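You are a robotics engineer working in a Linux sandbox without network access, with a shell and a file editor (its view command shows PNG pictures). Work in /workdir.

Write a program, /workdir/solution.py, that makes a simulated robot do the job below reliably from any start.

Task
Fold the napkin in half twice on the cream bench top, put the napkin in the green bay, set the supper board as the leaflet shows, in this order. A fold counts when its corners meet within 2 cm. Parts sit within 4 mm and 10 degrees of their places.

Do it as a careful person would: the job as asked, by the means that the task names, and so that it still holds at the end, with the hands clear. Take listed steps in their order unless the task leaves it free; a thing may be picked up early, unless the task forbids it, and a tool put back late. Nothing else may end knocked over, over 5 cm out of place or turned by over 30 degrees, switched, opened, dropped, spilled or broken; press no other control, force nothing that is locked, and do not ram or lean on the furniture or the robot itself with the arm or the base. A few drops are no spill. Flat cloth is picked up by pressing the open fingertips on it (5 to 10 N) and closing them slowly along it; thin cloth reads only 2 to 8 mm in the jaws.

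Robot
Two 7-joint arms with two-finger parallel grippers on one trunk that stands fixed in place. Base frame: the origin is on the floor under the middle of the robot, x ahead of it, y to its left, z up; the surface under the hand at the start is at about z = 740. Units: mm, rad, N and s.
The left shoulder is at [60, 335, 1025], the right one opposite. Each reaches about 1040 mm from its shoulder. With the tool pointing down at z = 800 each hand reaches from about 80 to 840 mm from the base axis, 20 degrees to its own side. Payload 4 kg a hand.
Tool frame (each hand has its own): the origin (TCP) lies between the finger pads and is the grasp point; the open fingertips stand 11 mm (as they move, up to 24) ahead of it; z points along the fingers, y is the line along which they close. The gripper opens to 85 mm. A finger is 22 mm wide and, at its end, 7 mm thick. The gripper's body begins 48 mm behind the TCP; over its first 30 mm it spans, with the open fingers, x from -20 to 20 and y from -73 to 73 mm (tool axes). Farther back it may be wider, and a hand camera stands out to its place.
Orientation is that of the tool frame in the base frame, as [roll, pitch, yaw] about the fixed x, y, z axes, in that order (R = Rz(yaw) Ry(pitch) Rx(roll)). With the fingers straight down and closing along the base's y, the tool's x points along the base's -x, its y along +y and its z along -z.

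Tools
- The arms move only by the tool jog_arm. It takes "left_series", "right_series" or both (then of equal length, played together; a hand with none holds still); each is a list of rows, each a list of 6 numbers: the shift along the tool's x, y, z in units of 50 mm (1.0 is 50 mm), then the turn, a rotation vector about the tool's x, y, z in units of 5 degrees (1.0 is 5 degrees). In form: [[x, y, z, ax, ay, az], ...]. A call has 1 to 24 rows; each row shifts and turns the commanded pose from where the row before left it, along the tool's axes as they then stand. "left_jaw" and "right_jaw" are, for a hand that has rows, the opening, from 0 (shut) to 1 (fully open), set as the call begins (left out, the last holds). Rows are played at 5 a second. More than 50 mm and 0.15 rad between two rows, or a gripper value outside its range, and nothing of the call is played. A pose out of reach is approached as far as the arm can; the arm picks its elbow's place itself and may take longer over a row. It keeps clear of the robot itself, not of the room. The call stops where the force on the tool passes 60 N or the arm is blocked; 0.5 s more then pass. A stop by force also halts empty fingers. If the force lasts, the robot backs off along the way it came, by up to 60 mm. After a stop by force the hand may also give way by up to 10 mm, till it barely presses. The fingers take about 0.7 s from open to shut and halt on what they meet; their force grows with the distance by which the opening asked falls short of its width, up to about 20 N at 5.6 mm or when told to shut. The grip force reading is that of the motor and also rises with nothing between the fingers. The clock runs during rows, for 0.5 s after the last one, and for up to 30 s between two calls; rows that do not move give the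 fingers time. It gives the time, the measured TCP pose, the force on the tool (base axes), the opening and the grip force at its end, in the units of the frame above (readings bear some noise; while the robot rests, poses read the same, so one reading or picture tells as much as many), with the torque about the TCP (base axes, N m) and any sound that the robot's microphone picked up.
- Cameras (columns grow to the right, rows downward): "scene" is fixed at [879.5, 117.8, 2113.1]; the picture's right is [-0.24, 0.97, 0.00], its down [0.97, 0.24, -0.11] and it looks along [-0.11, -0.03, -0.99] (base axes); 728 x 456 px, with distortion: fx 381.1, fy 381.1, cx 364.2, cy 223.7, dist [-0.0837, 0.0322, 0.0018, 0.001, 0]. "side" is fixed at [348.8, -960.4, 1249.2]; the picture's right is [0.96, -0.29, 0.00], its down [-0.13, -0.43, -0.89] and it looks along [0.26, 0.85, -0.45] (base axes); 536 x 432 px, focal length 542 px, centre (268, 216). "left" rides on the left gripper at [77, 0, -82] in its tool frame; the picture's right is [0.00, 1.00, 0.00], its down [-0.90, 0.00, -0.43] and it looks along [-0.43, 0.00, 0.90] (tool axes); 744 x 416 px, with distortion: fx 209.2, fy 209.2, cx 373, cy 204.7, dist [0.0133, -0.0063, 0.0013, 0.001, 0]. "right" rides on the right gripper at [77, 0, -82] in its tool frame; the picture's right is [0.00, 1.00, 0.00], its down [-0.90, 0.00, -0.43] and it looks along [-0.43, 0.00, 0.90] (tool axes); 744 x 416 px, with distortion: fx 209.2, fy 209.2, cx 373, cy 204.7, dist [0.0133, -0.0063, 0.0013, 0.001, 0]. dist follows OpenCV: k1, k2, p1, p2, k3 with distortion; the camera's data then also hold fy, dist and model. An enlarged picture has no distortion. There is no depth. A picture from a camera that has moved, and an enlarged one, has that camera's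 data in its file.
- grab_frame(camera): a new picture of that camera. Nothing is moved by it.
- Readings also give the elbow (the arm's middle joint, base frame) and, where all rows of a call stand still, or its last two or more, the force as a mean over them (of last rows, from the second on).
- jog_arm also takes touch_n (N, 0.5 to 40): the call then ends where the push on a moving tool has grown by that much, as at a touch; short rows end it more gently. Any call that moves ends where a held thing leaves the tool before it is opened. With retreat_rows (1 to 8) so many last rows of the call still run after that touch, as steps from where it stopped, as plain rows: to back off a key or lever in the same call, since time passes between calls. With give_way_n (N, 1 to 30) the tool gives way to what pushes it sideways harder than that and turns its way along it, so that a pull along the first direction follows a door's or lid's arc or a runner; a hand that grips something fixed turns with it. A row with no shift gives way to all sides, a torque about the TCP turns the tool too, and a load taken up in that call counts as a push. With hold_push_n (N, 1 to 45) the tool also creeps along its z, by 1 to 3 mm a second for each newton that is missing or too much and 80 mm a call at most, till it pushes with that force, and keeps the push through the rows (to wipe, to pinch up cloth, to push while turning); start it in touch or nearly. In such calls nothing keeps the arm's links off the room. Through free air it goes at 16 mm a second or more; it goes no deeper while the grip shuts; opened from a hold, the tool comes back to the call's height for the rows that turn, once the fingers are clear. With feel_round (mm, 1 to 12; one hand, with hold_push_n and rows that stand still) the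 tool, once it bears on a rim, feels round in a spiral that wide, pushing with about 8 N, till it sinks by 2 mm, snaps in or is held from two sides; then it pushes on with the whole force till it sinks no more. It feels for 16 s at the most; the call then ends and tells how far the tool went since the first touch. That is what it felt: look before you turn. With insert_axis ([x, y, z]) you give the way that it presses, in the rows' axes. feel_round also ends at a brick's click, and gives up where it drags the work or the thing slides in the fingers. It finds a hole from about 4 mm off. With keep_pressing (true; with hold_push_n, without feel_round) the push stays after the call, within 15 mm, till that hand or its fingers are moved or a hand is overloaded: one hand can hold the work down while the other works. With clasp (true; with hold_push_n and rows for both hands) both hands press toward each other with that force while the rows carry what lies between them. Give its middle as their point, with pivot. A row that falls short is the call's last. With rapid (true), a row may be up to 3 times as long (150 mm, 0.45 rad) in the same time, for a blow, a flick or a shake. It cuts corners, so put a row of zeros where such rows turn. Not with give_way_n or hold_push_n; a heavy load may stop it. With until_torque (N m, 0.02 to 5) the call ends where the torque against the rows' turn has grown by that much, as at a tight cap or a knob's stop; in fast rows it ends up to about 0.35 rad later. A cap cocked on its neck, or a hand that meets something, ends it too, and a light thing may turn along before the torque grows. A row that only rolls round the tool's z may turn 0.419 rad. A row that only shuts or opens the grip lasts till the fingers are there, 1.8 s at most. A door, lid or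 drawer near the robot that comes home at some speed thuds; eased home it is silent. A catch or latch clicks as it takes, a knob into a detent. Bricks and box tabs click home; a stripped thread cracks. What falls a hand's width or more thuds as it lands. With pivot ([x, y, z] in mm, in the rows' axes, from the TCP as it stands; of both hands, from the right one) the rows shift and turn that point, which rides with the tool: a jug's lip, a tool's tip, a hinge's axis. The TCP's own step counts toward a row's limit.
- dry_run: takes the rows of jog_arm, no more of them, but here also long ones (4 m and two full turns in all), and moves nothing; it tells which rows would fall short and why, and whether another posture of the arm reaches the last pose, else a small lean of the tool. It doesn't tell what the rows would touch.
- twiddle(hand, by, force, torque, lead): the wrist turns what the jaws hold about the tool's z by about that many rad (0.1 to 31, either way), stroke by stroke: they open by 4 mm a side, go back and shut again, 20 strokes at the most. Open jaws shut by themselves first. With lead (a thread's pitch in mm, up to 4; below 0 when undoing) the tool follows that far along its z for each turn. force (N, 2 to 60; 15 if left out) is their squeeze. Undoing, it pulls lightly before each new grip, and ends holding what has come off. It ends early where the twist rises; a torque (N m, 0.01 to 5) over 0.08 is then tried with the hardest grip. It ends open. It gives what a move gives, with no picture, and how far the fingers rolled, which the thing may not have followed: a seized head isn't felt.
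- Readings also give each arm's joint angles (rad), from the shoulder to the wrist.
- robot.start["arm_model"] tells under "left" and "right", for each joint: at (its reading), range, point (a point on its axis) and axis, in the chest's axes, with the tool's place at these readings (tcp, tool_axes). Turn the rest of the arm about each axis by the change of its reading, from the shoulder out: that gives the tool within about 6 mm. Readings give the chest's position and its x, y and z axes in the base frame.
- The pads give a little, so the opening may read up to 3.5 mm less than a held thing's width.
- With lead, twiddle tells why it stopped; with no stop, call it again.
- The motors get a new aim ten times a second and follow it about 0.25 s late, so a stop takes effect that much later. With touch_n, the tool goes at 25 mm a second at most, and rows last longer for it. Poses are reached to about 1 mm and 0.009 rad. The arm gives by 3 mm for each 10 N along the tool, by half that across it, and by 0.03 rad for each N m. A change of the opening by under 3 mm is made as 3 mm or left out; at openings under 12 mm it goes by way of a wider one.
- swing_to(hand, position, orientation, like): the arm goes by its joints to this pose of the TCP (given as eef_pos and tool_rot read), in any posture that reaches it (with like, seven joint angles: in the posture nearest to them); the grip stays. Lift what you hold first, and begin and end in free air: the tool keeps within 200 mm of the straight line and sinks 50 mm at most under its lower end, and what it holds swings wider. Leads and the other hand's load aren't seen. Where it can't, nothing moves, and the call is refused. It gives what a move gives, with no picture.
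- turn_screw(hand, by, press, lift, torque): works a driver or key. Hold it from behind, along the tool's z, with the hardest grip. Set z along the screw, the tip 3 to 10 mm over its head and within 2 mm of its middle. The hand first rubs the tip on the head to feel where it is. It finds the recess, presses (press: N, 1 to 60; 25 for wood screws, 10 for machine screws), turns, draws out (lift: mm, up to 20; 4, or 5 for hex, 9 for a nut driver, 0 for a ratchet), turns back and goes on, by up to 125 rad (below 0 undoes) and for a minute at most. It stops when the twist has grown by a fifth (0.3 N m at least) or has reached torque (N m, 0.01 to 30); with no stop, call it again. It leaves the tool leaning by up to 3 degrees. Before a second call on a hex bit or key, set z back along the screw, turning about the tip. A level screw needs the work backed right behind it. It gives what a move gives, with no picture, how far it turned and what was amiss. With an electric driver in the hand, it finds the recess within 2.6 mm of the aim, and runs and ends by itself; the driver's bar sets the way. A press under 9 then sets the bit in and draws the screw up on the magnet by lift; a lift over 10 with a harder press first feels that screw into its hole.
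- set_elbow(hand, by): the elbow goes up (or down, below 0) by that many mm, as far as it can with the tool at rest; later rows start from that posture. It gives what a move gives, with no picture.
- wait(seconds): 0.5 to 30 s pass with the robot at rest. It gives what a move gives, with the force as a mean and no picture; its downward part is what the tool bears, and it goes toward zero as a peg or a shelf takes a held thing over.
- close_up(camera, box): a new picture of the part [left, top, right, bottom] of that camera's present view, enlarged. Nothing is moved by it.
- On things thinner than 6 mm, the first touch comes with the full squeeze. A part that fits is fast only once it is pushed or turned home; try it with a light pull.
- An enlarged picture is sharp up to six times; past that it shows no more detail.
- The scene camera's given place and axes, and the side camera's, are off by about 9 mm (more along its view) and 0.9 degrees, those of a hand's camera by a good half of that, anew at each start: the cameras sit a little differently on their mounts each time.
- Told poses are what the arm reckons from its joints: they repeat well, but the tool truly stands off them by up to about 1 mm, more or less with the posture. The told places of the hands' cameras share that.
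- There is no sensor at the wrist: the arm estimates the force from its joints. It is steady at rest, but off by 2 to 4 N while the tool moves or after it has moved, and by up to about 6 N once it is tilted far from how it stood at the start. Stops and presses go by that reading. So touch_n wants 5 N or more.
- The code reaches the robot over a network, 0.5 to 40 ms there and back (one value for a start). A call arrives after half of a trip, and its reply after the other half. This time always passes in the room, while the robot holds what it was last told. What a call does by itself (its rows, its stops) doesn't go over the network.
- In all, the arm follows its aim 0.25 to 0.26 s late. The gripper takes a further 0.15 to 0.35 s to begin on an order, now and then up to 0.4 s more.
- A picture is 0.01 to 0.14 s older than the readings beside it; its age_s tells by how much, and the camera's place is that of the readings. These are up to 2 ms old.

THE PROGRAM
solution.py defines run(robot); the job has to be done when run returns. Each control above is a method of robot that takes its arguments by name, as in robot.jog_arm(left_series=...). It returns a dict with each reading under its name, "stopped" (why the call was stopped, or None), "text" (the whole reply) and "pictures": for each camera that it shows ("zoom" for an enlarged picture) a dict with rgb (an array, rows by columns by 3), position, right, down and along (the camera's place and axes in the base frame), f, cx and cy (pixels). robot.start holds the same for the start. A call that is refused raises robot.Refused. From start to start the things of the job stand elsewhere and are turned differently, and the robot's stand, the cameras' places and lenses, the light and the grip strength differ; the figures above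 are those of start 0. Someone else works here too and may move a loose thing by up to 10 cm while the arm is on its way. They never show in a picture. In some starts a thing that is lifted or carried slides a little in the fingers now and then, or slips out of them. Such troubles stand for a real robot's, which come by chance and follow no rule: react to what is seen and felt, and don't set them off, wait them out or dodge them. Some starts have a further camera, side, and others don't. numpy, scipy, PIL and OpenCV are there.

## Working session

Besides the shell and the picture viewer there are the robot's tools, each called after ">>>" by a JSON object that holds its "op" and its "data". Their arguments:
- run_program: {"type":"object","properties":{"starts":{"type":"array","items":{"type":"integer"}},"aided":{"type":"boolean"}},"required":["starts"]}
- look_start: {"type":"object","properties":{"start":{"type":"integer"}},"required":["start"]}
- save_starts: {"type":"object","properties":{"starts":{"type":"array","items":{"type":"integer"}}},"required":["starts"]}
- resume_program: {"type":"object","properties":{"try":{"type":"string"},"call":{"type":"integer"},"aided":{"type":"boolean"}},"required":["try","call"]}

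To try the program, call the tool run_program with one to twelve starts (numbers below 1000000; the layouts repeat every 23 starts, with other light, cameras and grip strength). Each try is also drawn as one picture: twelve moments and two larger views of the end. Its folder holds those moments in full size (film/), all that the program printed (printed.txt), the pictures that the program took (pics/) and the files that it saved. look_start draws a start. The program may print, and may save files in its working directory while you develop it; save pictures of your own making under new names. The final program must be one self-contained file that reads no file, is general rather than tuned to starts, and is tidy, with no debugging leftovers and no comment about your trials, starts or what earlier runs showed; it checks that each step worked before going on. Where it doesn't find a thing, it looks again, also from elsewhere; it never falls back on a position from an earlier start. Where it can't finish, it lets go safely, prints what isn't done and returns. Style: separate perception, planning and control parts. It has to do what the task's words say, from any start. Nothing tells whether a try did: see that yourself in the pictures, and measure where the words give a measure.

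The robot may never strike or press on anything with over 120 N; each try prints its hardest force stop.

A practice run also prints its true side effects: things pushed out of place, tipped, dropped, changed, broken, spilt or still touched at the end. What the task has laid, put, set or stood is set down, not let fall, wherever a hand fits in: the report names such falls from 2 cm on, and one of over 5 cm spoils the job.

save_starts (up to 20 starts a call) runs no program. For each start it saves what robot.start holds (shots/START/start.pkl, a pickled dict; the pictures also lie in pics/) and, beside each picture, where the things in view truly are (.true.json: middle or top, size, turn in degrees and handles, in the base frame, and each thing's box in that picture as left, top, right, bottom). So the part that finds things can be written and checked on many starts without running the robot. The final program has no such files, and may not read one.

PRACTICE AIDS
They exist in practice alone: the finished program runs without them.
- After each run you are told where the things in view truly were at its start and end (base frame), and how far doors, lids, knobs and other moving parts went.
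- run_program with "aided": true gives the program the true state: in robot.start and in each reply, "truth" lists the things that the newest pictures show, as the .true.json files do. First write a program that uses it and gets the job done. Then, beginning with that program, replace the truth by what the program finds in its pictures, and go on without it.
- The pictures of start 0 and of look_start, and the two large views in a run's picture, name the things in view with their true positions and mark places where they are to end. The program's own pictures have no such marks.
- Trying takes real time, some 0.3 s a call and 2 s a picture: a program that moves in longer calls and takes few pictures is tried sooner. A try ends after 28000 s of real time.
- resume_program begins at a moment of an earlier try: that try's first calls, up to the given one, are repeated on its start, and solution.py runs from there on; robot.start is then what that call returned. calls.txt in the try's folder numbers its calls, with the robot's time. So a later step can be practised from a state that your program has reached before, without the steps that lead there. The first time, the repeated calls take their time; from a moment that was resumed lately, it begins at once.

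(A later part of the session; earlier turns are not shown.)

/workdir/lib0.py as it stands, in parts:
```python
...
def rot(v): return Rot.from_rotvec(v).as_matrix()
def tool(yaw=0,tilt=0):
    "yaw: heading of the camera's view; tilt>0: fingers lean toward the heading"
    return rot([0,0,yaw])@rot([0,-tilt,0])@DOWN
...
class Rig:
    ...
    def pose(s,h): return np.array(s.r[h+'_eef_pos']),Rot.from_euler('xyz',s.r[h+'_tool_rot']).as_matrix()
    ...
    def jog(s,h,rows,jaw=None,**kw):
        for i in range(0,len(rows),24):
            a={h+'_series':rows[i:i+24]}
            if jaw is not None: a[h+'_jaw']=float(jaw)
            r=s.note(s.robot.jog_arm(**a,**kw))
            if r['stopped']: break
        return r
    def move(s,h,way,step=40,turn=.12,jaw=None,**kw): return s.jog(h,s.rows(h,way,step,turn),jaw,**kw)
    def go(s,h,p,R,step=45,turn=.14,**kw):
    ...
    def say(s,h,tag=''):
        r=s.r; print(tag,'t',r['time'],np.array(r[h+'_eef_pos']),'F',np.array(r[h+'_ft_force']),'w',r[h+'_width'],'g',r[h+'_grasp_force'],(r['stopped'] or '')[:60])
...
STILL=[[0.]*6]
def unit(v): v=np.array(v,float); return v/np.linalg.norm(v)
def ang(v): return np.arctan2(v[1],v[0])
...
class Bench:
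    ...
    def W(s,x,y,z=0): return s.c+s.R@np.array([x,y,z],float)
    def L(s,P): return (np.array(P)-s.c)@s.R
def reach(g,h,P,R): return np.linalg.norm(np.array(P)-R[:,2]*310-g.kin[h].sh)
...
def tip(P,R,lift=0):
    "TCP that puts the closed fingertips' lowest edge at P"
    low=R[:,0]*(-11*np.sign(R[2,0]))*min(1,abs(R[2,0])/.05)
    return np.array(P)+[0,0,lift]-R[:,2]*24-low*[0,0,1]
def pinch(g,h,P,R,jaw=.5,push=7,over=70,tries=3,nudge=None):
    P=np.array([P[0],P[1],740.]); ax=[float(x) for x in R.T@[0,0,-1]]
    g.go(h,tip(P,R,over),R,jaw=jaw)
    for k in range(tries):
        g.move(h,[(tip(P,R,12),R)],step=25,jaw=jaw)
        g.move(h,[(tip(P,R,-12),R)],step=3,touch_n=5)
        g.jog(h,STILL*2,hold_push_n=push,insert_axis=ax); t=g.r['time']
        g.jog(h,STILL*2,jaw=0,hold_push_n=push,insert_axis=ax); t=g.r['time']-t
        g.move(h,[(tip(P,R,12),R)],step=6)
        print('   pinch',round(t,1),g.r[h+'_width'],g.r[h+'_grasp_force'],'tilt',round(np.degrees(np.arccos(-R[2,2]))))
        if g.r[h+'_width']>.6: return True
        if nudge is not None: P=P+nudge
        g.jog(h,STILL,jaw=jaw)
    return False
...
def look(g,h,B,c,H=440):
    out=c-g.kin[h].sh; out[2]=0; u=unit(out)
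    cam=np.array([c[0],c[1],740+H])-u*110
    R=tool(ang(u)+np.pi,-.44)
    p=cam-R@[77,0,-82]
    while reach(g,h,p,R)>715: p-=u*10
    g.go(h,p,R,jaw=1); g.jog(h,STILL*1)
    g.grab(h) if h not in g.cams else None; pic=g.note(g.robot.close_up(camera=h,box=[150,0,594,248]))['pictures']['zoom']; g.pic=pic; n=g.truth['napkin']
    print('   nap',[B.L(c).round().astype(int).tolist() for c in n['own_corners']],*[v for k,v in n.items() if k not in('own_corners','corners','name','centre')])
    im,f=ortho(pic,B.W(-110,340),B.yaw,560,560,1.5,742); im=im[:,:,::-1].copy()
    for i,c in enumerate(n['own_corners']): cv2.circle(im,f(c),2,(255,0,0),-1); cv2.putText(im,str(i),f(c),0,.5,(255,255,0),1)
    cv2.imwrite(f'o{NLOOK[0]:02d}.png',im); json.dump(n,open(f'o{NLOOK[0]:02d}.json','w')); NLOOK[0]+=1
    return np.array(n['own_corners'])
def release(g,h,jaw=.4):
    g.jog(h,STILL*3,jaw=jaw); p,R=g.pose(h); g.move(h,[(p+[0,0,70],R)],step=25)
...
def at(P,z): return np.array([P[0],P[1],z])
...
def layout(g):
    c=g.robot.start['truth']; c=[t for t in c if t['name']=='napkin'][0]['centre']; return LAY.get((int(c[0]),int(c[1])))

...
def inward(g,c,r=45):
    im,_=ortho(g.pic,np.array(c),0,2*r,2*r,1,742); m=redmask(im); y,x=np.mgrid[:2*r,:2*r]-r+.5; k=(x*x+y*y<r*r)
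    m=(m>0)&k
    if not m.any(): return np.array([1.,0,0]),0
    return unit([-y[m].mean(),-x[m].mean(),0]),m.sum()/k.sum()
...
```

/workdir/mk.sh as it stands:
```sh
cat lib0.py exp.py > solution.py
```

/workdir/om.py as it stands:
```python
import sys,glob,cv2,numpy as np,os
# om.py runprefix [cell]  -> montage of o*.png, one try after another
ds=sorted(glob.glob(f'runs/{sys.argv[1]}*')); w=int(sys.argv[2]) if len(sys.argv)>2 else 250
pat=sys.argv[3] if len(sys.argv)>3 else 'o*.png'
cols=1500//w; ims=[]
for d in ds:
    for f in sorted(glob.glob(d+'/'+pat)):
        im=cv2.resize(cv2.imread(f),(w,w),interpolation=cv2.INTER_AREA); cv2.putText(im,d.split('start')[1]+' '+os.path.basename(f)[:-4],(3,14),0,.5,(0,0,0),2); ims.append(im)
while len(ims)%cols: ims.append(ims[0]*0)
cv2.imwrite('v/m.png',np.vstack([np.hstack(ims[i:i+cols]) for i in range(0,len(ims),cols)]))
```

View /workdir/v/m.png

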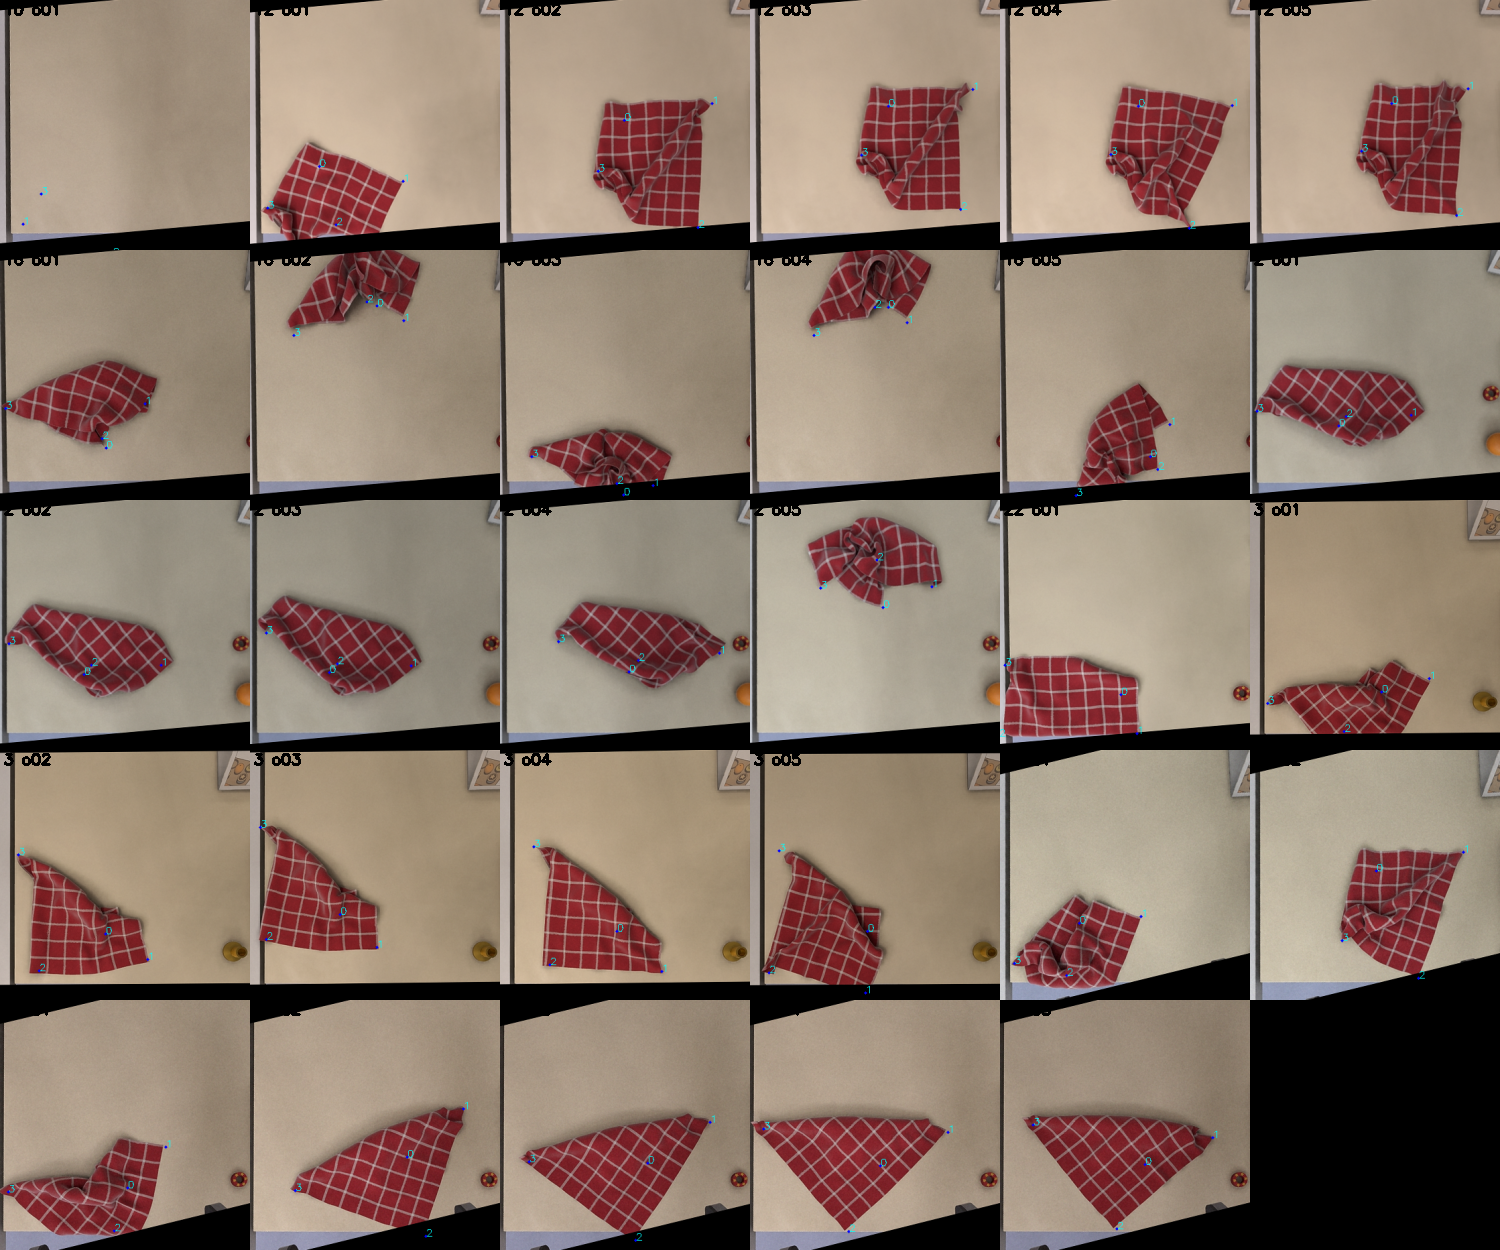

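```bash
cd /workdir
python3 - <<'E'
s=open('lib0.py').read()
s=s.replace("np.arccos(-R[2,2])","np.arccos(min(1,-R[2,2]))")
s+='''
def wrap(a): return (a+np.pi)%(2*np.pi)-np.pi
def orient(g,h,P,yaw):
    out=unit(at(P-g.kin[h].sh,0)); ax=np.cross(out,[0,0,1.])
    for t in np.radians(np.arange(0,46,2.5)):
        R=rot(ax*t)@tool(yaw)
        if reach(g,h,tip(at(P,740+P[2]),R),R)<715: break
    return R
def drag(g,h,c,pts,yaws,inset=33,step=22,d=None):
    "yaws: outward direction of the corner at each point"
    if d is None: d,fr=inward(g,c)
    P=at(c+d*inset,740); y0=ang(d); ys=[y0]
    for y in yaws: ys.append(ys[-1]+wrap(y+np.pi-ys[-1]))
    ys=np.array(ys); best=None
    for off in (0,np.pi):
        rel=np.array([y+off-ang(p-g.kin[h].sh) for y,p in zip(ys,[P]+pts)]); rel=np.unwrap(rel); rel-=np.floor(rel[0]/2/np.pi)*2*np.pi
        cost=np.abs(rel-np.pi).max()
        if best is None or cost<best[0]: best=(cost,off)
    ys=ys+best[1]; best=None
    for da in (0,.4,-.4,.78,-.78):
        for t in np.radians(np.arange(0,46,2.5)):
            if reach(g,h,P+[0,0,24],tool(ys[0]+da,-t))<715: break
        if best is None or t+abs(da)*.4<best[0]: best=(t+abs(da)*.4,da,t)
    R=tool(ys[0]+best[1],-best[2]); ys=ys+best[1]
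    if not pinch(g,h,P,R,nudge=d*5): return False
    way=[]; prev=(at(P,15),ys[0])
    for p,y in zip(pts,ys[1:]):
        n=int(np.ceil(max(np.linalg.norm(p-prev[0])/step,abs(y-prev[1])/.12,1)))
        for k in range(1,n+1):
            q=prev[0]+(p-prev[0])*k/n; R=orient(g,h,q,prev[1]+(y-prev[1])*k/n); way.append((tip(at(q,740),R,q[2]),R))
        prev=(p,y)
    r=g.move(h,way,step=49,turn=.149)
    if r['stopped']: print('   STOP',r['stopped'][:90],g.r[h+'_width'])
    e=np.linalg.norm(g.pose(h)[0]-way[-1][0])
    if e>5: print('   short',e,g.r[h+'_joint angles'])
    return True
def unpinch(g,h):
    p,R=g.pose(h)
    if abs(R[2,1])<.06:
        g.move(h,[(p-[0,0,20],R)],step=3,touch_n=5); g.jog(h,STILL*2,jaw=.45,hold_push_n=3,insert_axis=[float(x) for x in R.T@[0,0,-1]])
    release(g,h,.45)
def slide(g,h,P,pts,yaw,push=6,jaw=.15):
    R=tool(yaw); P=at(P,740); g.go(h,tip(P,R,70),R,jaw=jaw); g.move(h,[(tip(P,R,14),R)],step=25); g.move(h,[(tip(P,R,-12),R)],step=3,touch_n=5)
    g.jog(h,STILL*2,hold_push_n=push); z=g.pose(h)[0][2]
    g.move(h,[(at(q,z),R) for q in pts],step=12,hold_push_n=push); g.say(h,'slid')
    p,R=g.pose(h); g.move(h,[(p+[0,0,70],R)])
'''
s=s.replace("box=[150,0,594,248]","box=[130,0,614,270]").replace("H=440","H=460")
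open('lib0.py','w').write(s)
E
cat > exp.py <<'E'
def run(robot):
    g=Rig(robot); h='left'; t0=time.time(); B=Bench(g.truth['cream bench top']); k=layout(g)
    V=lambda x,y,z: at(B.W(x,y),z); L=lambda: look(g,h,B,B.W(-130,360)); D=np.radians
    C=L()
    var={3:'flip',9:'flip',16:'mid',2:'mid',10:'far',22:'far',8:'slide',12:'slide'}[k]; print(var)
    if var=='far':
        drag(g,h,C[3],[V(-200,450,25),V(-50,440,25),V(110,330,25),V(110,330,3)],[D(60),D(10),D(-15),D(-15)]); unpinch(g,h); C=L()
        u=unit(at(C[2]-C[0],0)); Q=at(C[0]+u*420,25)
        drag(g,h,C[2],[Q,at(Q,3)],[ang(u)]*2); unpinch(g,h); C=L()
    elif var=='slide':
        d,_=inward(g,C[3]); slide(g,h,C[3]+d*25,[V(-220,480,0),V(-110,560,0)],np.pi); C=L()
        u=unit(at(C[2]-C[0],0)); slide(g,h,C[0]-u*20,[C[0]+u*150],np.pi); C=L()
    else:
        drag(g,h,C[3],[V(-200,470,25),V(-90,570,25),V(-90,570,3)],[D(80),D(70),D(70)]); unpinch(g,h); C=L()
        u=unit(at(C[2]-C[0],0))
        if var=='flip':
            Q=C[0]-u*230; y=ang(u)
            drag(g,h,C[2],[at(C[2]-u*100,100),at(C[0]-u*60,130),at(Q+u*40,60),at(Q,5)],[y]*4); release(g,h); C=L()
        else:
            drag(g,h,C[0],[at(C[0]+u*100,100),at(C[0]+u*200,80),at(C[0]+u*170,25)],[ang(u)]*3,inset=-10,d=-u); release(g,h); C=L()
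    d,fr=inward(g,C[0]); print('fr',fr)
    if fr<.45:
        u=unit(at(C[0]-C[2],0)); Q=at(C[2]+u*425,25); q=B.L(Q); Q=V(np.clip(q[0],-310,110),np.clip(q[1],150,600),25)
        drag(g,h,C[0],[Q,at(Q,3)],[ang(u)]*2); unpinch(g,h); C=L()
    print('real',time.time()-t0)
E
sh mk.sh
```

```text
(no output)
```

>>> {"op": "run_program", "data": {"starts": [3,9,16,2,10,22,8,12], "aided": true}}

```text
start 3: the program ran to its end; ended at 51 s after 29 calls; force stops 0; side effects: none; picture: runs/012_start3/film.png
truly, at the start (base frame, mm): napkin middle [642.0, 238.0, 754.0], its own corners [[662.0, 276.0, 741.0], [729.0, 235.0, 741.0], [664.0, 151.0, 741.0], [513.0, 302.0, 741.0]], 36% lying open; cream bench top top [840.0, -20.0, 740.0], turned -90.0 degrees; green bay top [730.0, -90.0, 752.0], turned -90.0 degrees; milk bottle middle [767.0, -539.0, 786.0], turned 11.0 degrees; candle holder middle [565.0, 82.0, 757.0], turned 68.0 degrees; clementine middle [542.0, -185.0, 760.0], turned -102.0 degrees; mince pie middle [561.0, -258.0, 751.0], turned -92.0 degrees; mince pie middle [555.0, -371.0, 751.0], turned -87.0 degrees; candle middle [657.0, -518.0, 766.0], turned 120.0 degrees; candle ring middle [580.0, -13.0, 744.0], turned -16.0 degrees; carrot middle [715.0, -464.0, 749.0], turned 7.0 degrees; candle rest middle [555.0, -440.0, 748.0], turned -90.0 degrees; supper board middle [730.0, -190.0, 753.0], turned -90.0 degrees
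truly, at the end (base frame, mm): napkin middle [803.0, 219.0, 753.0], its own corners [[735.0, 233.0, 741.0], [688.0, 164.0, 741.0], [770.0, 210.0, 768.0], [738.0, 342.0, 741.0]], 32% lying open; cream bench top top [840.0, -20.0, 740.0], turned -90.0 degrees; green bay top [730.0, -90.0, 752.0], turned -90.0 degrees; milk bottle middle [767.0, -539.0, 786.0], turned 11.0 degrees; candle holder middle [565.0, 82.0, 757.0], turned 68.0 degrees; clementine middle [542.0, -185.0, 760.0], turned -102.0 degrees; mince pie middle [561.0, -258.0, 751.0], turned -92.0 degrees; mince pie middle [555.0, -371.0, 751.0], turned -87.0 degrees; candle middle [657.0, -518.0, 766.0], turned 120.0 degrees; candle ring middle [580.0, -13.0, 744.0], turned -16.0 degrees; carrot middle [715.0, -464.0, 749.0], turned 7.0 degrees; candle rest middle [555.0, -440.0, 748.0], turned -90.0 degrees; supper board middle [730.0, -190.0, 753.0], turned -90.0 degrees
   nap [[-178, 296, 1], [-111, 255, 1], [-176, 171, 1], [-327, 322, 1]] 792.0 0.36
flip
   pinch 2.3 1.7 22.5 tilt 0
   nap [[-168, 322, 1], [-157, 249, 31], [-279, 413, 1], [-73, 592, 1]] 785.0 0.49
   pinch 3.1 2.0 25.9 tilt 0
   nap [[-105, 253, 1], [-152, 184, 1], [-70, 230, 28], [-102, 362, 1]] 787.0 0.32
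fr 0.5001568381430364
real 67.20389652252197

start 9: the program ran to its end; ended at 78 s after 43 calls; force stops 0; side effects: none; picture: runs/012_start9/film.png
truly, at the start (base frame, mm): napkin middle [692.0, 393.0, 757.0], its own corners [[718.0, 434.0, 741.0], [776.0, 372.0, 752.0], [712.0, 326.0, 741.0], [578.0, 474.0, 741.0]], 32% lying open; cream bench top top [840.0, 130.0, 740.0], turned -90.0 degrees; green bay top [730.0, 60.0, 752.0], turned -90.0 degrees; milk bottle middle [576.0, -398.0, 786.0], turned -138.0 degrees; candle holder middle [544.0, 67.0, 757.0], turned -37.0 degrees; clementine middle [568.0, -17.0, 760.0], turned -148.0 degrees; mince pie middle [576.0, -121.0, 751.0], turned 172.0 degrees; mince pie middle [695.0, -391.0, 751.0], turned -126.0 degrees; candle middle [843.0, -342.0, 766.0], turned 44.0 degrees; candle ring middle [605.0, 215.0, 744.0], turned 100.0 degrees; carrot middle [681.0, -294.0, 749.0], turned 10.0 degrees; candle rest middle [555.0, -290.0, 748.0], turned -90.0 degrees; supper board middle [730.0, -40.0, 753.0], turned -90.0 degrees
truly, at the end (base frame, mm): napkin middle [633.0, 555.0, 748.0], its own corners [[543.0, 615.0, 747.0], [564.0, 456.0, 741.0], [679.0, 451.0, 741.0], [553.0, 626.0, 746.0]], 37% lying open; cream bench top top [840.0, 130.0, 740.0], turned -90.0 degrees; green bay top [730.0, 60.0, 752.0], turned -90.0 degrees; milk bottle middle [576.0, -398.0, 786.0], turned -138.0 degrees; candle holder middle [544.0, 67.0, 757.0], turned -37.0 degrees; clementine middle [568.0, -17.0, 760.0], turned -148.0 degrees; mince pie middle [576.0, -121.0, 751.0], turned 172.0 degrees; mince pie middle [695.0, -391.0, 751.0], turned -126.0 degrees; candle middle [843.0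, -342.0, 766.0], turned 44.0 degrees; candle ring middle [605.0, 215.0, 744.0], turned 100.0 degrees; carrot middle [681.0, -294.0, 749.0], turned 10.0 degrees; candle rest middle [555.0, -290.0, 748.0], turned -90.0 degrees
   nap [[-122, 304, 1], [-64, 242, 12], [-128, 196, 1], [-262, 344, 1]] 791.0 0.32
flip
   pinch 2.3 2.2 32.7 tilt 0
   nap [[-109, 325, 1], [-130, 214, 1], [-334, 451, 1], [-81, 607, 10]] 770.0 0.68
   pinch 5.8 2.2 6.6 tilt 0
   nap [[-84, 321, 1], [-132, 214, 1], [63, 202, 1], [-75, 331, 3]] 775.0 0.39
fr 0.2255332496863237
   pinch 5.7 4.3 5.6 tilt 5
   nap [[-297, 485, 7], [-276, 326, 1], [-161, 321, 1], [-287, 496, 6]] 773.0 0.37
real 117.97191953659058

start 16: the program ran to its end; ended at 75 s after 41 calls; force stops 0; side effects: none; picture: runs/012_start16/film.png
truly, at the start (base frame, mm): napkin middle [653.0, 305.0, 755.0], its own corners [[686.0, 340.0, 740.0], [725.0, 260.0, 745.0], [661.0, 202.0, 741.0], [544.0, 399.0, 741.0]], 34% lying open; cream bench top top [840.0, 30.0, 740.0], turned -90.0 degrees; green bay top [730.0, -40.0, 752.0], turned -90.0 degrees; milk bottle middle [809.0, -423.0, 786.0], turned -115.0 degrees; candle holder middle [572.0, 5.0, 757.0], turned 126.0 degrees; clementine middle [555.0, -91.0, 760.0], turned -69.0 degrees; mince pie middle [566.0, -188.0, 751.0], turned 15.0 degrees; mince pie middle [564.0, -297.0, 751.0], turned -47.0 degrees; candle middle [573.0, -398.0, 766.0], turned 118.0 degrees; candle ring middle [577.0, 83.0, 744.0], turned 88.0 degrees; carrot middle [697.0, -406.0, 749.0], turned 31.0 degrees; candle rest middle [597.0, -418.0, 748.0], turned -116.0 degrees; supper board middle [730.0, -140.0, 753.0], turned -90.0 degrees
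truly, at the end (base frame, mm): napkin middle [692.0, 304.0, 745.0], its own corners [[809.0, 141.0, 748.0], [553.0, 244.0, 741.0], [547.0, 469.0, 741.0], [857.0, 423.0, 745.0]], 80% lying open; cream bench top top [840.0, 30.0, 740.0], turned -90.0 degrees; green bay top [730.0, -40.0, 752.0], turned -90.0 degrees; milk bottle middle [809.0, -423.0, 786.0], turned -115.0 degrees; candle holder middle [572.0, 5.0, 757.0], turned 126.0 degrees; clementine middle [555.0, -91.0, 760.0], turned -69.0 degrees; mince pie middle [566.0, -188.0, 751.0], turned 15.0 degrees; mince pie middle [564.0, -297.0, 751.0], turned -47.0 degrees; candle middle [573.0, -398.0, 766.0], turned 118.0 degrees; candle ring middle [577.0, 83.0, 744.0], turned 88.0 degrees; carrot middle [697.0, -406.0, 749.0], turned 31.0 degrees; candle rest middle [597.0, -418.0, 748.0], turned -116.0 degrees; supper board middle [730.0, -140.0, 753.0], turned -90.0 degrees
   nap [[-154, 310, 0], [-115, 230, 5], [-179, 172, 1], [-296, 369, 1]] 789.0 0.34
mid
   pinch 2.3 2.0 23.3 tilt 0
   nap [[-149, 317, 1], [-172, 217, 1], [-352, 468, 1], [-73, 603, 2]] 769.0 0.68
   pinch 2.4 2.0 23.7 tilt 0
   nap [[-213, 311, 1], [-271, 399, 1], [-353, 470, 1], [-68, 573, 1]] 792.0 0.49
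fr 0.44604767879548307
   pinch 5.7 2.4 5.3 tilt 0
   nap [[-31, 111, 8], [-287, 214, 1], [-293, 439, 1], [17, 393, 5]] 770.0 0.8
real 97.95917177200317

start 2: the program ran to its end; ended at 53 s after 27 calls; force stops 0; side effects: none; picture: runs/012_start2/film.png
truly, at the start (base frame, mm): napkin middle [653.0, 288.0, 755.0], its own corners [[676.0, 315.0, 741.0], [737.0, 261.0, 741.0], [672.0, 187.0, 741.0], [540.0, 365.0, 741.0]], 32% lying open; cream bench top top [840.0, 30.0, 740.0], turned -90.0 degrees; green bay top [730.0, -40.0, 752.0], turned -90.0 degrees; milk bottle middle [766.0, -468.0, 786.0], turned -176.0 degrees; candle holder middle [545.0, -58.0, 757.0], turned -55.0 degrees; clementine middle [576.0, 104.0, 760.0], turned 109.0 degrees; mince pie middle [565.0, -148.0, 751.0], turned -52.0 degrees; mince pie middle [569.0, -241.0, 751.0], turned -81.0 degrees; candle middle [594.0, -491.0, 766.0], turned 140.0 degrees; candle ring middle [688.0, 112.0, 744.0], turned -69.0 degrees; carrot middle [694.0, -386.0, 749.0], turned -1.0 degrees; candle rest middle [555.0, -390.0, 748.0], turned -90.0 degrees; supper board middle [730.0, -140.0, 753.0], turned -90.0 degrees
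truly, at the end (base frame, mm): napkin middle [608.0, 491.0, 752.0], its own corners [[613.0, 380.0, 741.0], [560.0, 436.0, 741.0], [524.0, 488.0, 741.0], [769.0, 605.0, 745.0]], 47% lying open; cream bench top top [840.0, 30.0, 740.0], turned -90.0 degrees; green bay top [730.0, -40.0, 752.0], turned -90.0 degrees; milk bottle middle [766.0, -468.0, 786.0], turned -176.0 degrees; candle holder middle [545.0, -58.0, 757.0], turned -55.0 degrees; clementine middle [576.0, 104.0, 760.0], turned 109.0 degrees; mince pie middle [565.0, -148.0, 751.0], turned -52.0 degrees; mince pie middle [569.0, -241.0, 751.0], turned -81.0 degrees; candle middle [594.0, -491.0, 766.0], turned 140.0 degrees; candle ring middle [688.0, 112.0, 744.0], turned -69.0 degrees; carrot middle [694.0, -386.0, 749.0], turned -1.0 degrees; candle rest middle [555.0, -390.0, 748.0], turned -90.0 degrees; supper board middle [730.0, -140.0, 753.0], turned -90.0 degrees
   nap [[-164, 285, 1], [-103, 231, 1], [-168, 157, 1], [-300, 335, 1]] 789.0 0.32
mid
   pinch 5.7 2.3 2.1 tilt 0
   nap [[-148, 334, 1], [-181, 233, 1], [-313, 458, 1], [-83, 609, 12]] 768.0 0.63
   pinch 5.7 1.9 3.2 tilt 0
   nap [[-227, 350, 1], [-280, 406, 1], [-316, 458, 1], [-71, 575, 5]] 790.0 0.47
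fr 0.6646800501882058
real 77.21827960014343

start 10: the program ran to its end; ended at 52 s after 28 calls; force stops 0; side effects: none; picture: runs/012_start10/film.png
truly, at the start (base frame, mm): napkin middle [674.0, 239.0, 755.0], its own corners [[711.0, 274.0, 741.0], [757.0, 208.0, 752.0], [683.0, 139.0, 741.0], [564.0, 319.0, 741.0]], 35% lying open; cream bench top top [840.0, 30.0, 740.0], turned -90.0 degrees; green bay top [762.0, -252.0, 752.0], turned 93.0 degrees; milk bottle middle [644.0, -483.0, 786.0], turned -134.0 degrees; candle holder middle [562.0, -15.0, 757.0], turned -120.0 degrees; clementine middle [575.0, -113.0, 760.0], turned -84.0 degrees; mince pie middle [586.0, -213.0, 751.0], turned -72.0 degrees; mince pie middle [574.0, -307.0, 751.0], turned -66.0 degrees; candle middle [839.0, -455.0, 766.0], turned 6.0 degrees; candle ring middle [534.0, 66.0, 744.0], turned 114.0 degrees; carrot middle [667.0, -416.0, 749.0], turned -1.0 degrees; candle rest middle [555.0, -390.0, 748.0], turned -90.0 degrees
truly, at the end (base frame, mm): napkin middle [765.0, 513.0, 744.0], its own corners [[737.0, 335.0, 741.0], [565.0, 497.0, 742.0], [752.0, 729.0, 751.0], [974.0, 523.0, 748.0]], 87% lying open; cream bench top top [840.0, 30.0, 740.0], turned -90.0 degrees; green bay top [762.0, -252.0, 752.0], turned 93.0 degrees; milk bottle middle [644.0, -483.0, 786.0], turned -134.0 degrees; candle holder middle [562.0, -15.0, 757.0], turned -120.0 degrees; clementine middle [575.0, -113.0, 760.0], turned -84.0 degrees; mince pie middle [586.0, -213.0, 751.0], turned -72.0 degrees; mince pie middle [574.0, -307.0, 751.0], turned -66.0 degrees; candle middle [839.0, -455.0, 766.0], turned 6.0 degrees; candle ring middle [534.0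, 66.0, 744.0], turned 114.0 degrees; carrot middle [667.0, -416.0, 749.0], turned -1.0 degrees; candle rest middle [555.0, -390.0, 748.0], turned -90.0 degrees
   nap [[-129, 244, 1], [-83, 178, 12], [-157, 109, 1], [-276, 289, 1]] 788.0 0.35
far
   pinch 2.3 2.0 28.0 tilt 0
   nap [[-117, 249, 1], [-203, 205, 1], [-93, 495, 6], [145, 309, 9]] 783.0 0.61
   pinch 1.9 2.0 26.0 tilt 3
   nap [[-103, 305, 1], [-275, 467, 2], [-88, 699, 11], [134, 493, 8]] 762.0 0.87
fr 0.4526348808030113
real 65.89848041534424

start 22: the program ran to its end; ended at 81 s after 42 calls; force stops 0; side effects: none; picture: runs/012_start22/film.png
truly, at the start (base frame, mm): napkin middle [679.0, 279.0, 755.0], its own corners [[693.0, 316.0, 741.0], [759.0, 264.0, 741.0], [729.0, 183.0, 741.0], [563.0, 349.0, 741.0]], 32% lying open; cream bench top top [840.0, 30.0, 740.0], turned -90.0 degrees; green bay top [730.0, -40.0, 752.0], turned -90.0 degrees; milk bottle middle [807.0, -398.0, 786.0], turned 10.0 degrees; candle holder middle [546.0, 18.0, 757.0], turned -20.0 degrees; clementine middle [564.0, -260.0, 760.0], turned 80.0 degrees; mince pie middle [555.0, -170.0, 751.0], turned -174.0 degrees; mince pie middle [547.0, -462.0, 751.0], turned 96.0 degrees; candle middle [886.0, -457.0, 766.0], turned 94.0 degrees; candle ring middle [577.0, 118.0, 744.0], turned 115.0 degrees; carrot middle [708.0, -403.0, 749.0], turned -2.0 degrees; candle rest middle [555.0, -390.0, 748.0], turned -90.0 degrees; supper board middle [730.0, -140.0, 753.0], turned -90.0 degrees
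truly, at the end (base frame, mm): napkin middle [752.0, 541.0, 744.0], its own corners [[769.0, 322.0, 754.0], [577.0, 506.0, 741.0], [723.0, 761.0, 764.0], [940.0, 564.0, 751.0]], 75% lying open; cream bench top top [840.0, 30.0, 740.0], turned -90.0 degrees; green bay top [730.0, -40.0, 752.0], turned -90.0 degrees; milk bottle middle [807.0, -398.0, 786.0], turned 10.0 degrees; candle holder middle [546.0, 18.0, 757.0], turned -20.0 degrees; clementine middle [564.0, -260.0, 760.0], turned 80.0 degrees; mince pie middle [555.0, -170.0, 751.0], turned -174.0 degrees; mince pie middle [547.0, -462.0, 751.0], turned 96.0 degrees; candle middle [886.0, -457.0, 766.0], turned 94.0 degrees; candle ring middle [577.0, 118.0, 744.0], turned 115.0 degrees; carrot middle [708.0, -403.0, 749.0], turned -2.0 degrees; candle rest middle [555.0, -390.0, 748.0], turned -90.0 degrees; supper board middle [730.0, -140.0, 753.0], turned -90.0 degrees
   nap [[-147, 286, 1], [-81, 234, 1], [-111, 153, 1], [-277, 319, 1]] 788.0 0.32
far
   pinch 5.7 1.4 40.6 tilt 0
   nap [[-76, 299, 1], [-156, 288, 1], [-98, 499, 2], [145, 317, 9]] 793.0 0.49
   pinch 2.3 2.2 40.7 tilt 0
   nap [[-74, 317, 1], [-256, 476, 1], [-134, 747, 20], [101, 561, 11]] 769.0 0.76
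fr 0.21141781681304894
   pinch 5.7 2.2 10.8 tilt 0
   nap [[-71, 292, 14], [-263, 476, 1], [-117, 731, 24], [100, 534, 11]] 764.0 0.75
real 103.18956232070923

start 8: the program ran to its end; ended at 37 s after 23 calls; force stops 0; side effects: none; picture: runs/012_start8/film.png
truly, at the start (base frame, mm): napkin middle [660.0, 403.0, 755.0], its own corners [[689.0, 443.0, 741.0], [745.0, 377.0, 743.0], [669.0, 308.0, 741.0], [543.0, 480.0, 741.0]], 37% lying open; cream bench top top [840.0, 130.0, 740.0], turned -90.0 degrees; green bay top [730.0, 60.0, 752.0], turned -90.0 degrees; milk bottle middle [545.0, -205.0, 786.0], turned 152.0 degrees; candle holder middle [557.0, 162.0, 757.0], turned -35.0 degrees; clementine middle [516.0, -15.0, 760.0], turned 139.0 degrees; mince pie middle [545.0, -128.0, 751.0], turned -96.0 degrees; mince pie middle [637.0, -373.0, 751.0], turned 87.0 degrees; candle middle [595.0, 33.0, 766.0], turned 41.0 degrees; candle ring middle [528.0, 69.0, 744.0], turned 59.0 degrees; carrot middle [674.0, -282.0, 749.0], turned -3.0 degrees; candle rest middle [555.0, -290.0, 748.0], turned -90.0 degrees; supper board middle [730.0, -40.0, 753.0], turned -90.0 degrees
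truly, at the end (base frame, mm): napkin middle [541.0, 528.0, 731.0], its own corners [[549.0, 483.0, 741.0], [530.0, 347.0, 741.0], [508.0, 584.0, 598.0], [625.0, 703.0, 742.0]], 44% lying open; cream bench top top [840.0, 130.0, 740.0], turned -90.0 degrees; green bay top [730.0, 60.0, 752.0], turned -90.0 degrees; milk bottle middle [545.0, -205.0, 786.0], turned 152.0 degrees; candle holder middle [557.0, 162.0, 757.0], turned -35.0 degrees; clementine middle [516.0, -15.0, 760.0], turned 139.0 degrees; mince pie middle [545.0, -128.0, 751.0], turned -96.0 degrees; mince pie middle [637.0, -373.0, 751.0], turned 87.0 degrees; candle middle [595.0, 33.0, 766.0], turned 41.0 degrees; candle ring middle [528.0, 69.0, 744.0], turned 59.0 degrees; carrot middle [674.0, -282.0, 749.0], turned -3.0 degrees; candle rest middle [555.0, -290.0, 748.0], turned -90.0 degrees; supper board middle [730.0, -40.0, 753.0], turned -90.0 degrees
   nap [[-151, 313, 1], [-95, 247, 3], [-171, 178, 1], [-297, 350, 1]] 793.0 0.37
slide
slid t 18.8 [708.5 674.3 765.6] F [-1.  -0.8  5.8] w 12.9 g 0.0 
   nap [[-123, 337, 1], [-144, 207, 1], [-327, 361, 1], [-130, 579, 2]] 781.0 0.64
slid t 33.4 [568.7 483.9 767. ] F [3.6 0.1 5.9] w 12.5 g 0.1 
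   nap [[-291, 353, 1], [-310, 217, 1], [-332, 454, -142], [-215, 573, 2]] 774.0 0.44
solution.py:87: RuntimeWarning: invalid value encountered in divide
  def unit(v): v=np.array(v,float); return v/np.linalg.norm(v)
fr 1.0
real 43.4730544090271

start 12: the program ran to its end; ended at 35 s after 21 calls; force stops 0; side effects: none; picture: runs/012_start12/film.png
truly, at the start (base frame, mm): napkin middle [661.0, 313.0, 756.0], its own corners [[699.0, 333.0, 741.0], [721.0, 259.0, 745.0], [661.0, 201.0, 741.0], [578.0, 415.0, 741.0]], 32% lying open; cream bench top top [840.0, 30.0, 740.0], turned -90.0 degrees; green bay top [730.0, -40.0, 752.0], turned -90.0 degrees; milk bottle middle [887.0, -368.0, 786.0], turned 152.0 degrees; candle holder middle [542.0, -38.0, 757.0], turned 69.0 degrees; clementine middle [566.0, -192.0, 760.0], turned -112.0 degrees; mince pie middle [614.0, -462.0, 751.0], turned 16.0 degrees; mince pie middle [557.0, -276.0, 751.0], turned -27.0 degrees; candle middle [800.0, -379.0, 766.0], turned -31.0 degrees; candle ring middle [537.0, 49.0, 744.0], turned 36.0 degrees; carrot middle [656.0, -388.0, 749.0], turned 1.0 degrees; candle rest middle [555.0, -390.0, 748.0], turned -90.0 degrees; supper board middle [730.0, -140.0, 753.0], turned -90.0 degrees
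truly, at the end (base frame, mm): napkin middle [578.0, 459.0, 748.0], its own corners [[544.0, 393.0, 741.0], [482.0, 323.0, 740.0], [469.0, 515.0, 672.0], [715.0, 606.0, 741.0]], 48% lying open; cream bench top top [840.0, 30.0, 740.0], turned -90.0 degrees; green bay top [730.0, -40.0, 752.0], turned -90.0 degrees; milk bottle middle [887.0, -368.0, 786.0], turned 152.0 degrees; candle holder middle [542.0, -38.0, 757.0], turned 69.0 degrees; clementine middle [566.0, -192.0, 760.0], turned -112.0 degrees; mince pie middle [614.0, -462.0, 751.0], turned 16.0 degrees; mince pie middle [557.0, -276.0, 751.0], turned -27.0 degrees; candle middle [800.0, -379.0, 766.0], turned -31.0 degrees; candle ring middle [537.0, 49.0, 744.0], turned 36.0 degrees; carrot middle [656.0, -388.0, 749.0], turned 1.0 degrees; candle rest middle [555.0, -390.0, 748.0], turned -90.0 degrees; supper board middle [730.0, -140.0, 753.0], turned -90.0 degrees
   nap [[-141, 303, 1], [-119, 229, 5], [-179, 171, 1], [-262, 385, 1]] 796.0 0.32
slide
slid t 16.9 [732.2 589.6 764.8] F [-3.6 -3.   7.8] w 12.8 g 0.1 
   nap [[-130, 312, 1], [-179, 234, 1], [-317, 368, 2], [-104, 590, 1]] 779.0 0.56
slid t 30.6 [568.2 383.8 766.4] F [2.5 0.  6.8] w 13.2 g 0.1 
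   nap [[-296, 363, 1], [-358, 293, 0], [-371, 485, -68], [-125, 576, 1]] 790.0 0.48
solution.py:87: RuntimeWarning: invalid value encountered in divide
  def unit(v): v=np.array(v,float); return v/np.linalg.norm(v)
fr 1.0
real 40.161667346954346
```

```bash
cd /workdir; python3 om.py 012 250 'o0[1-6].png'
```

```text
(no output)
```

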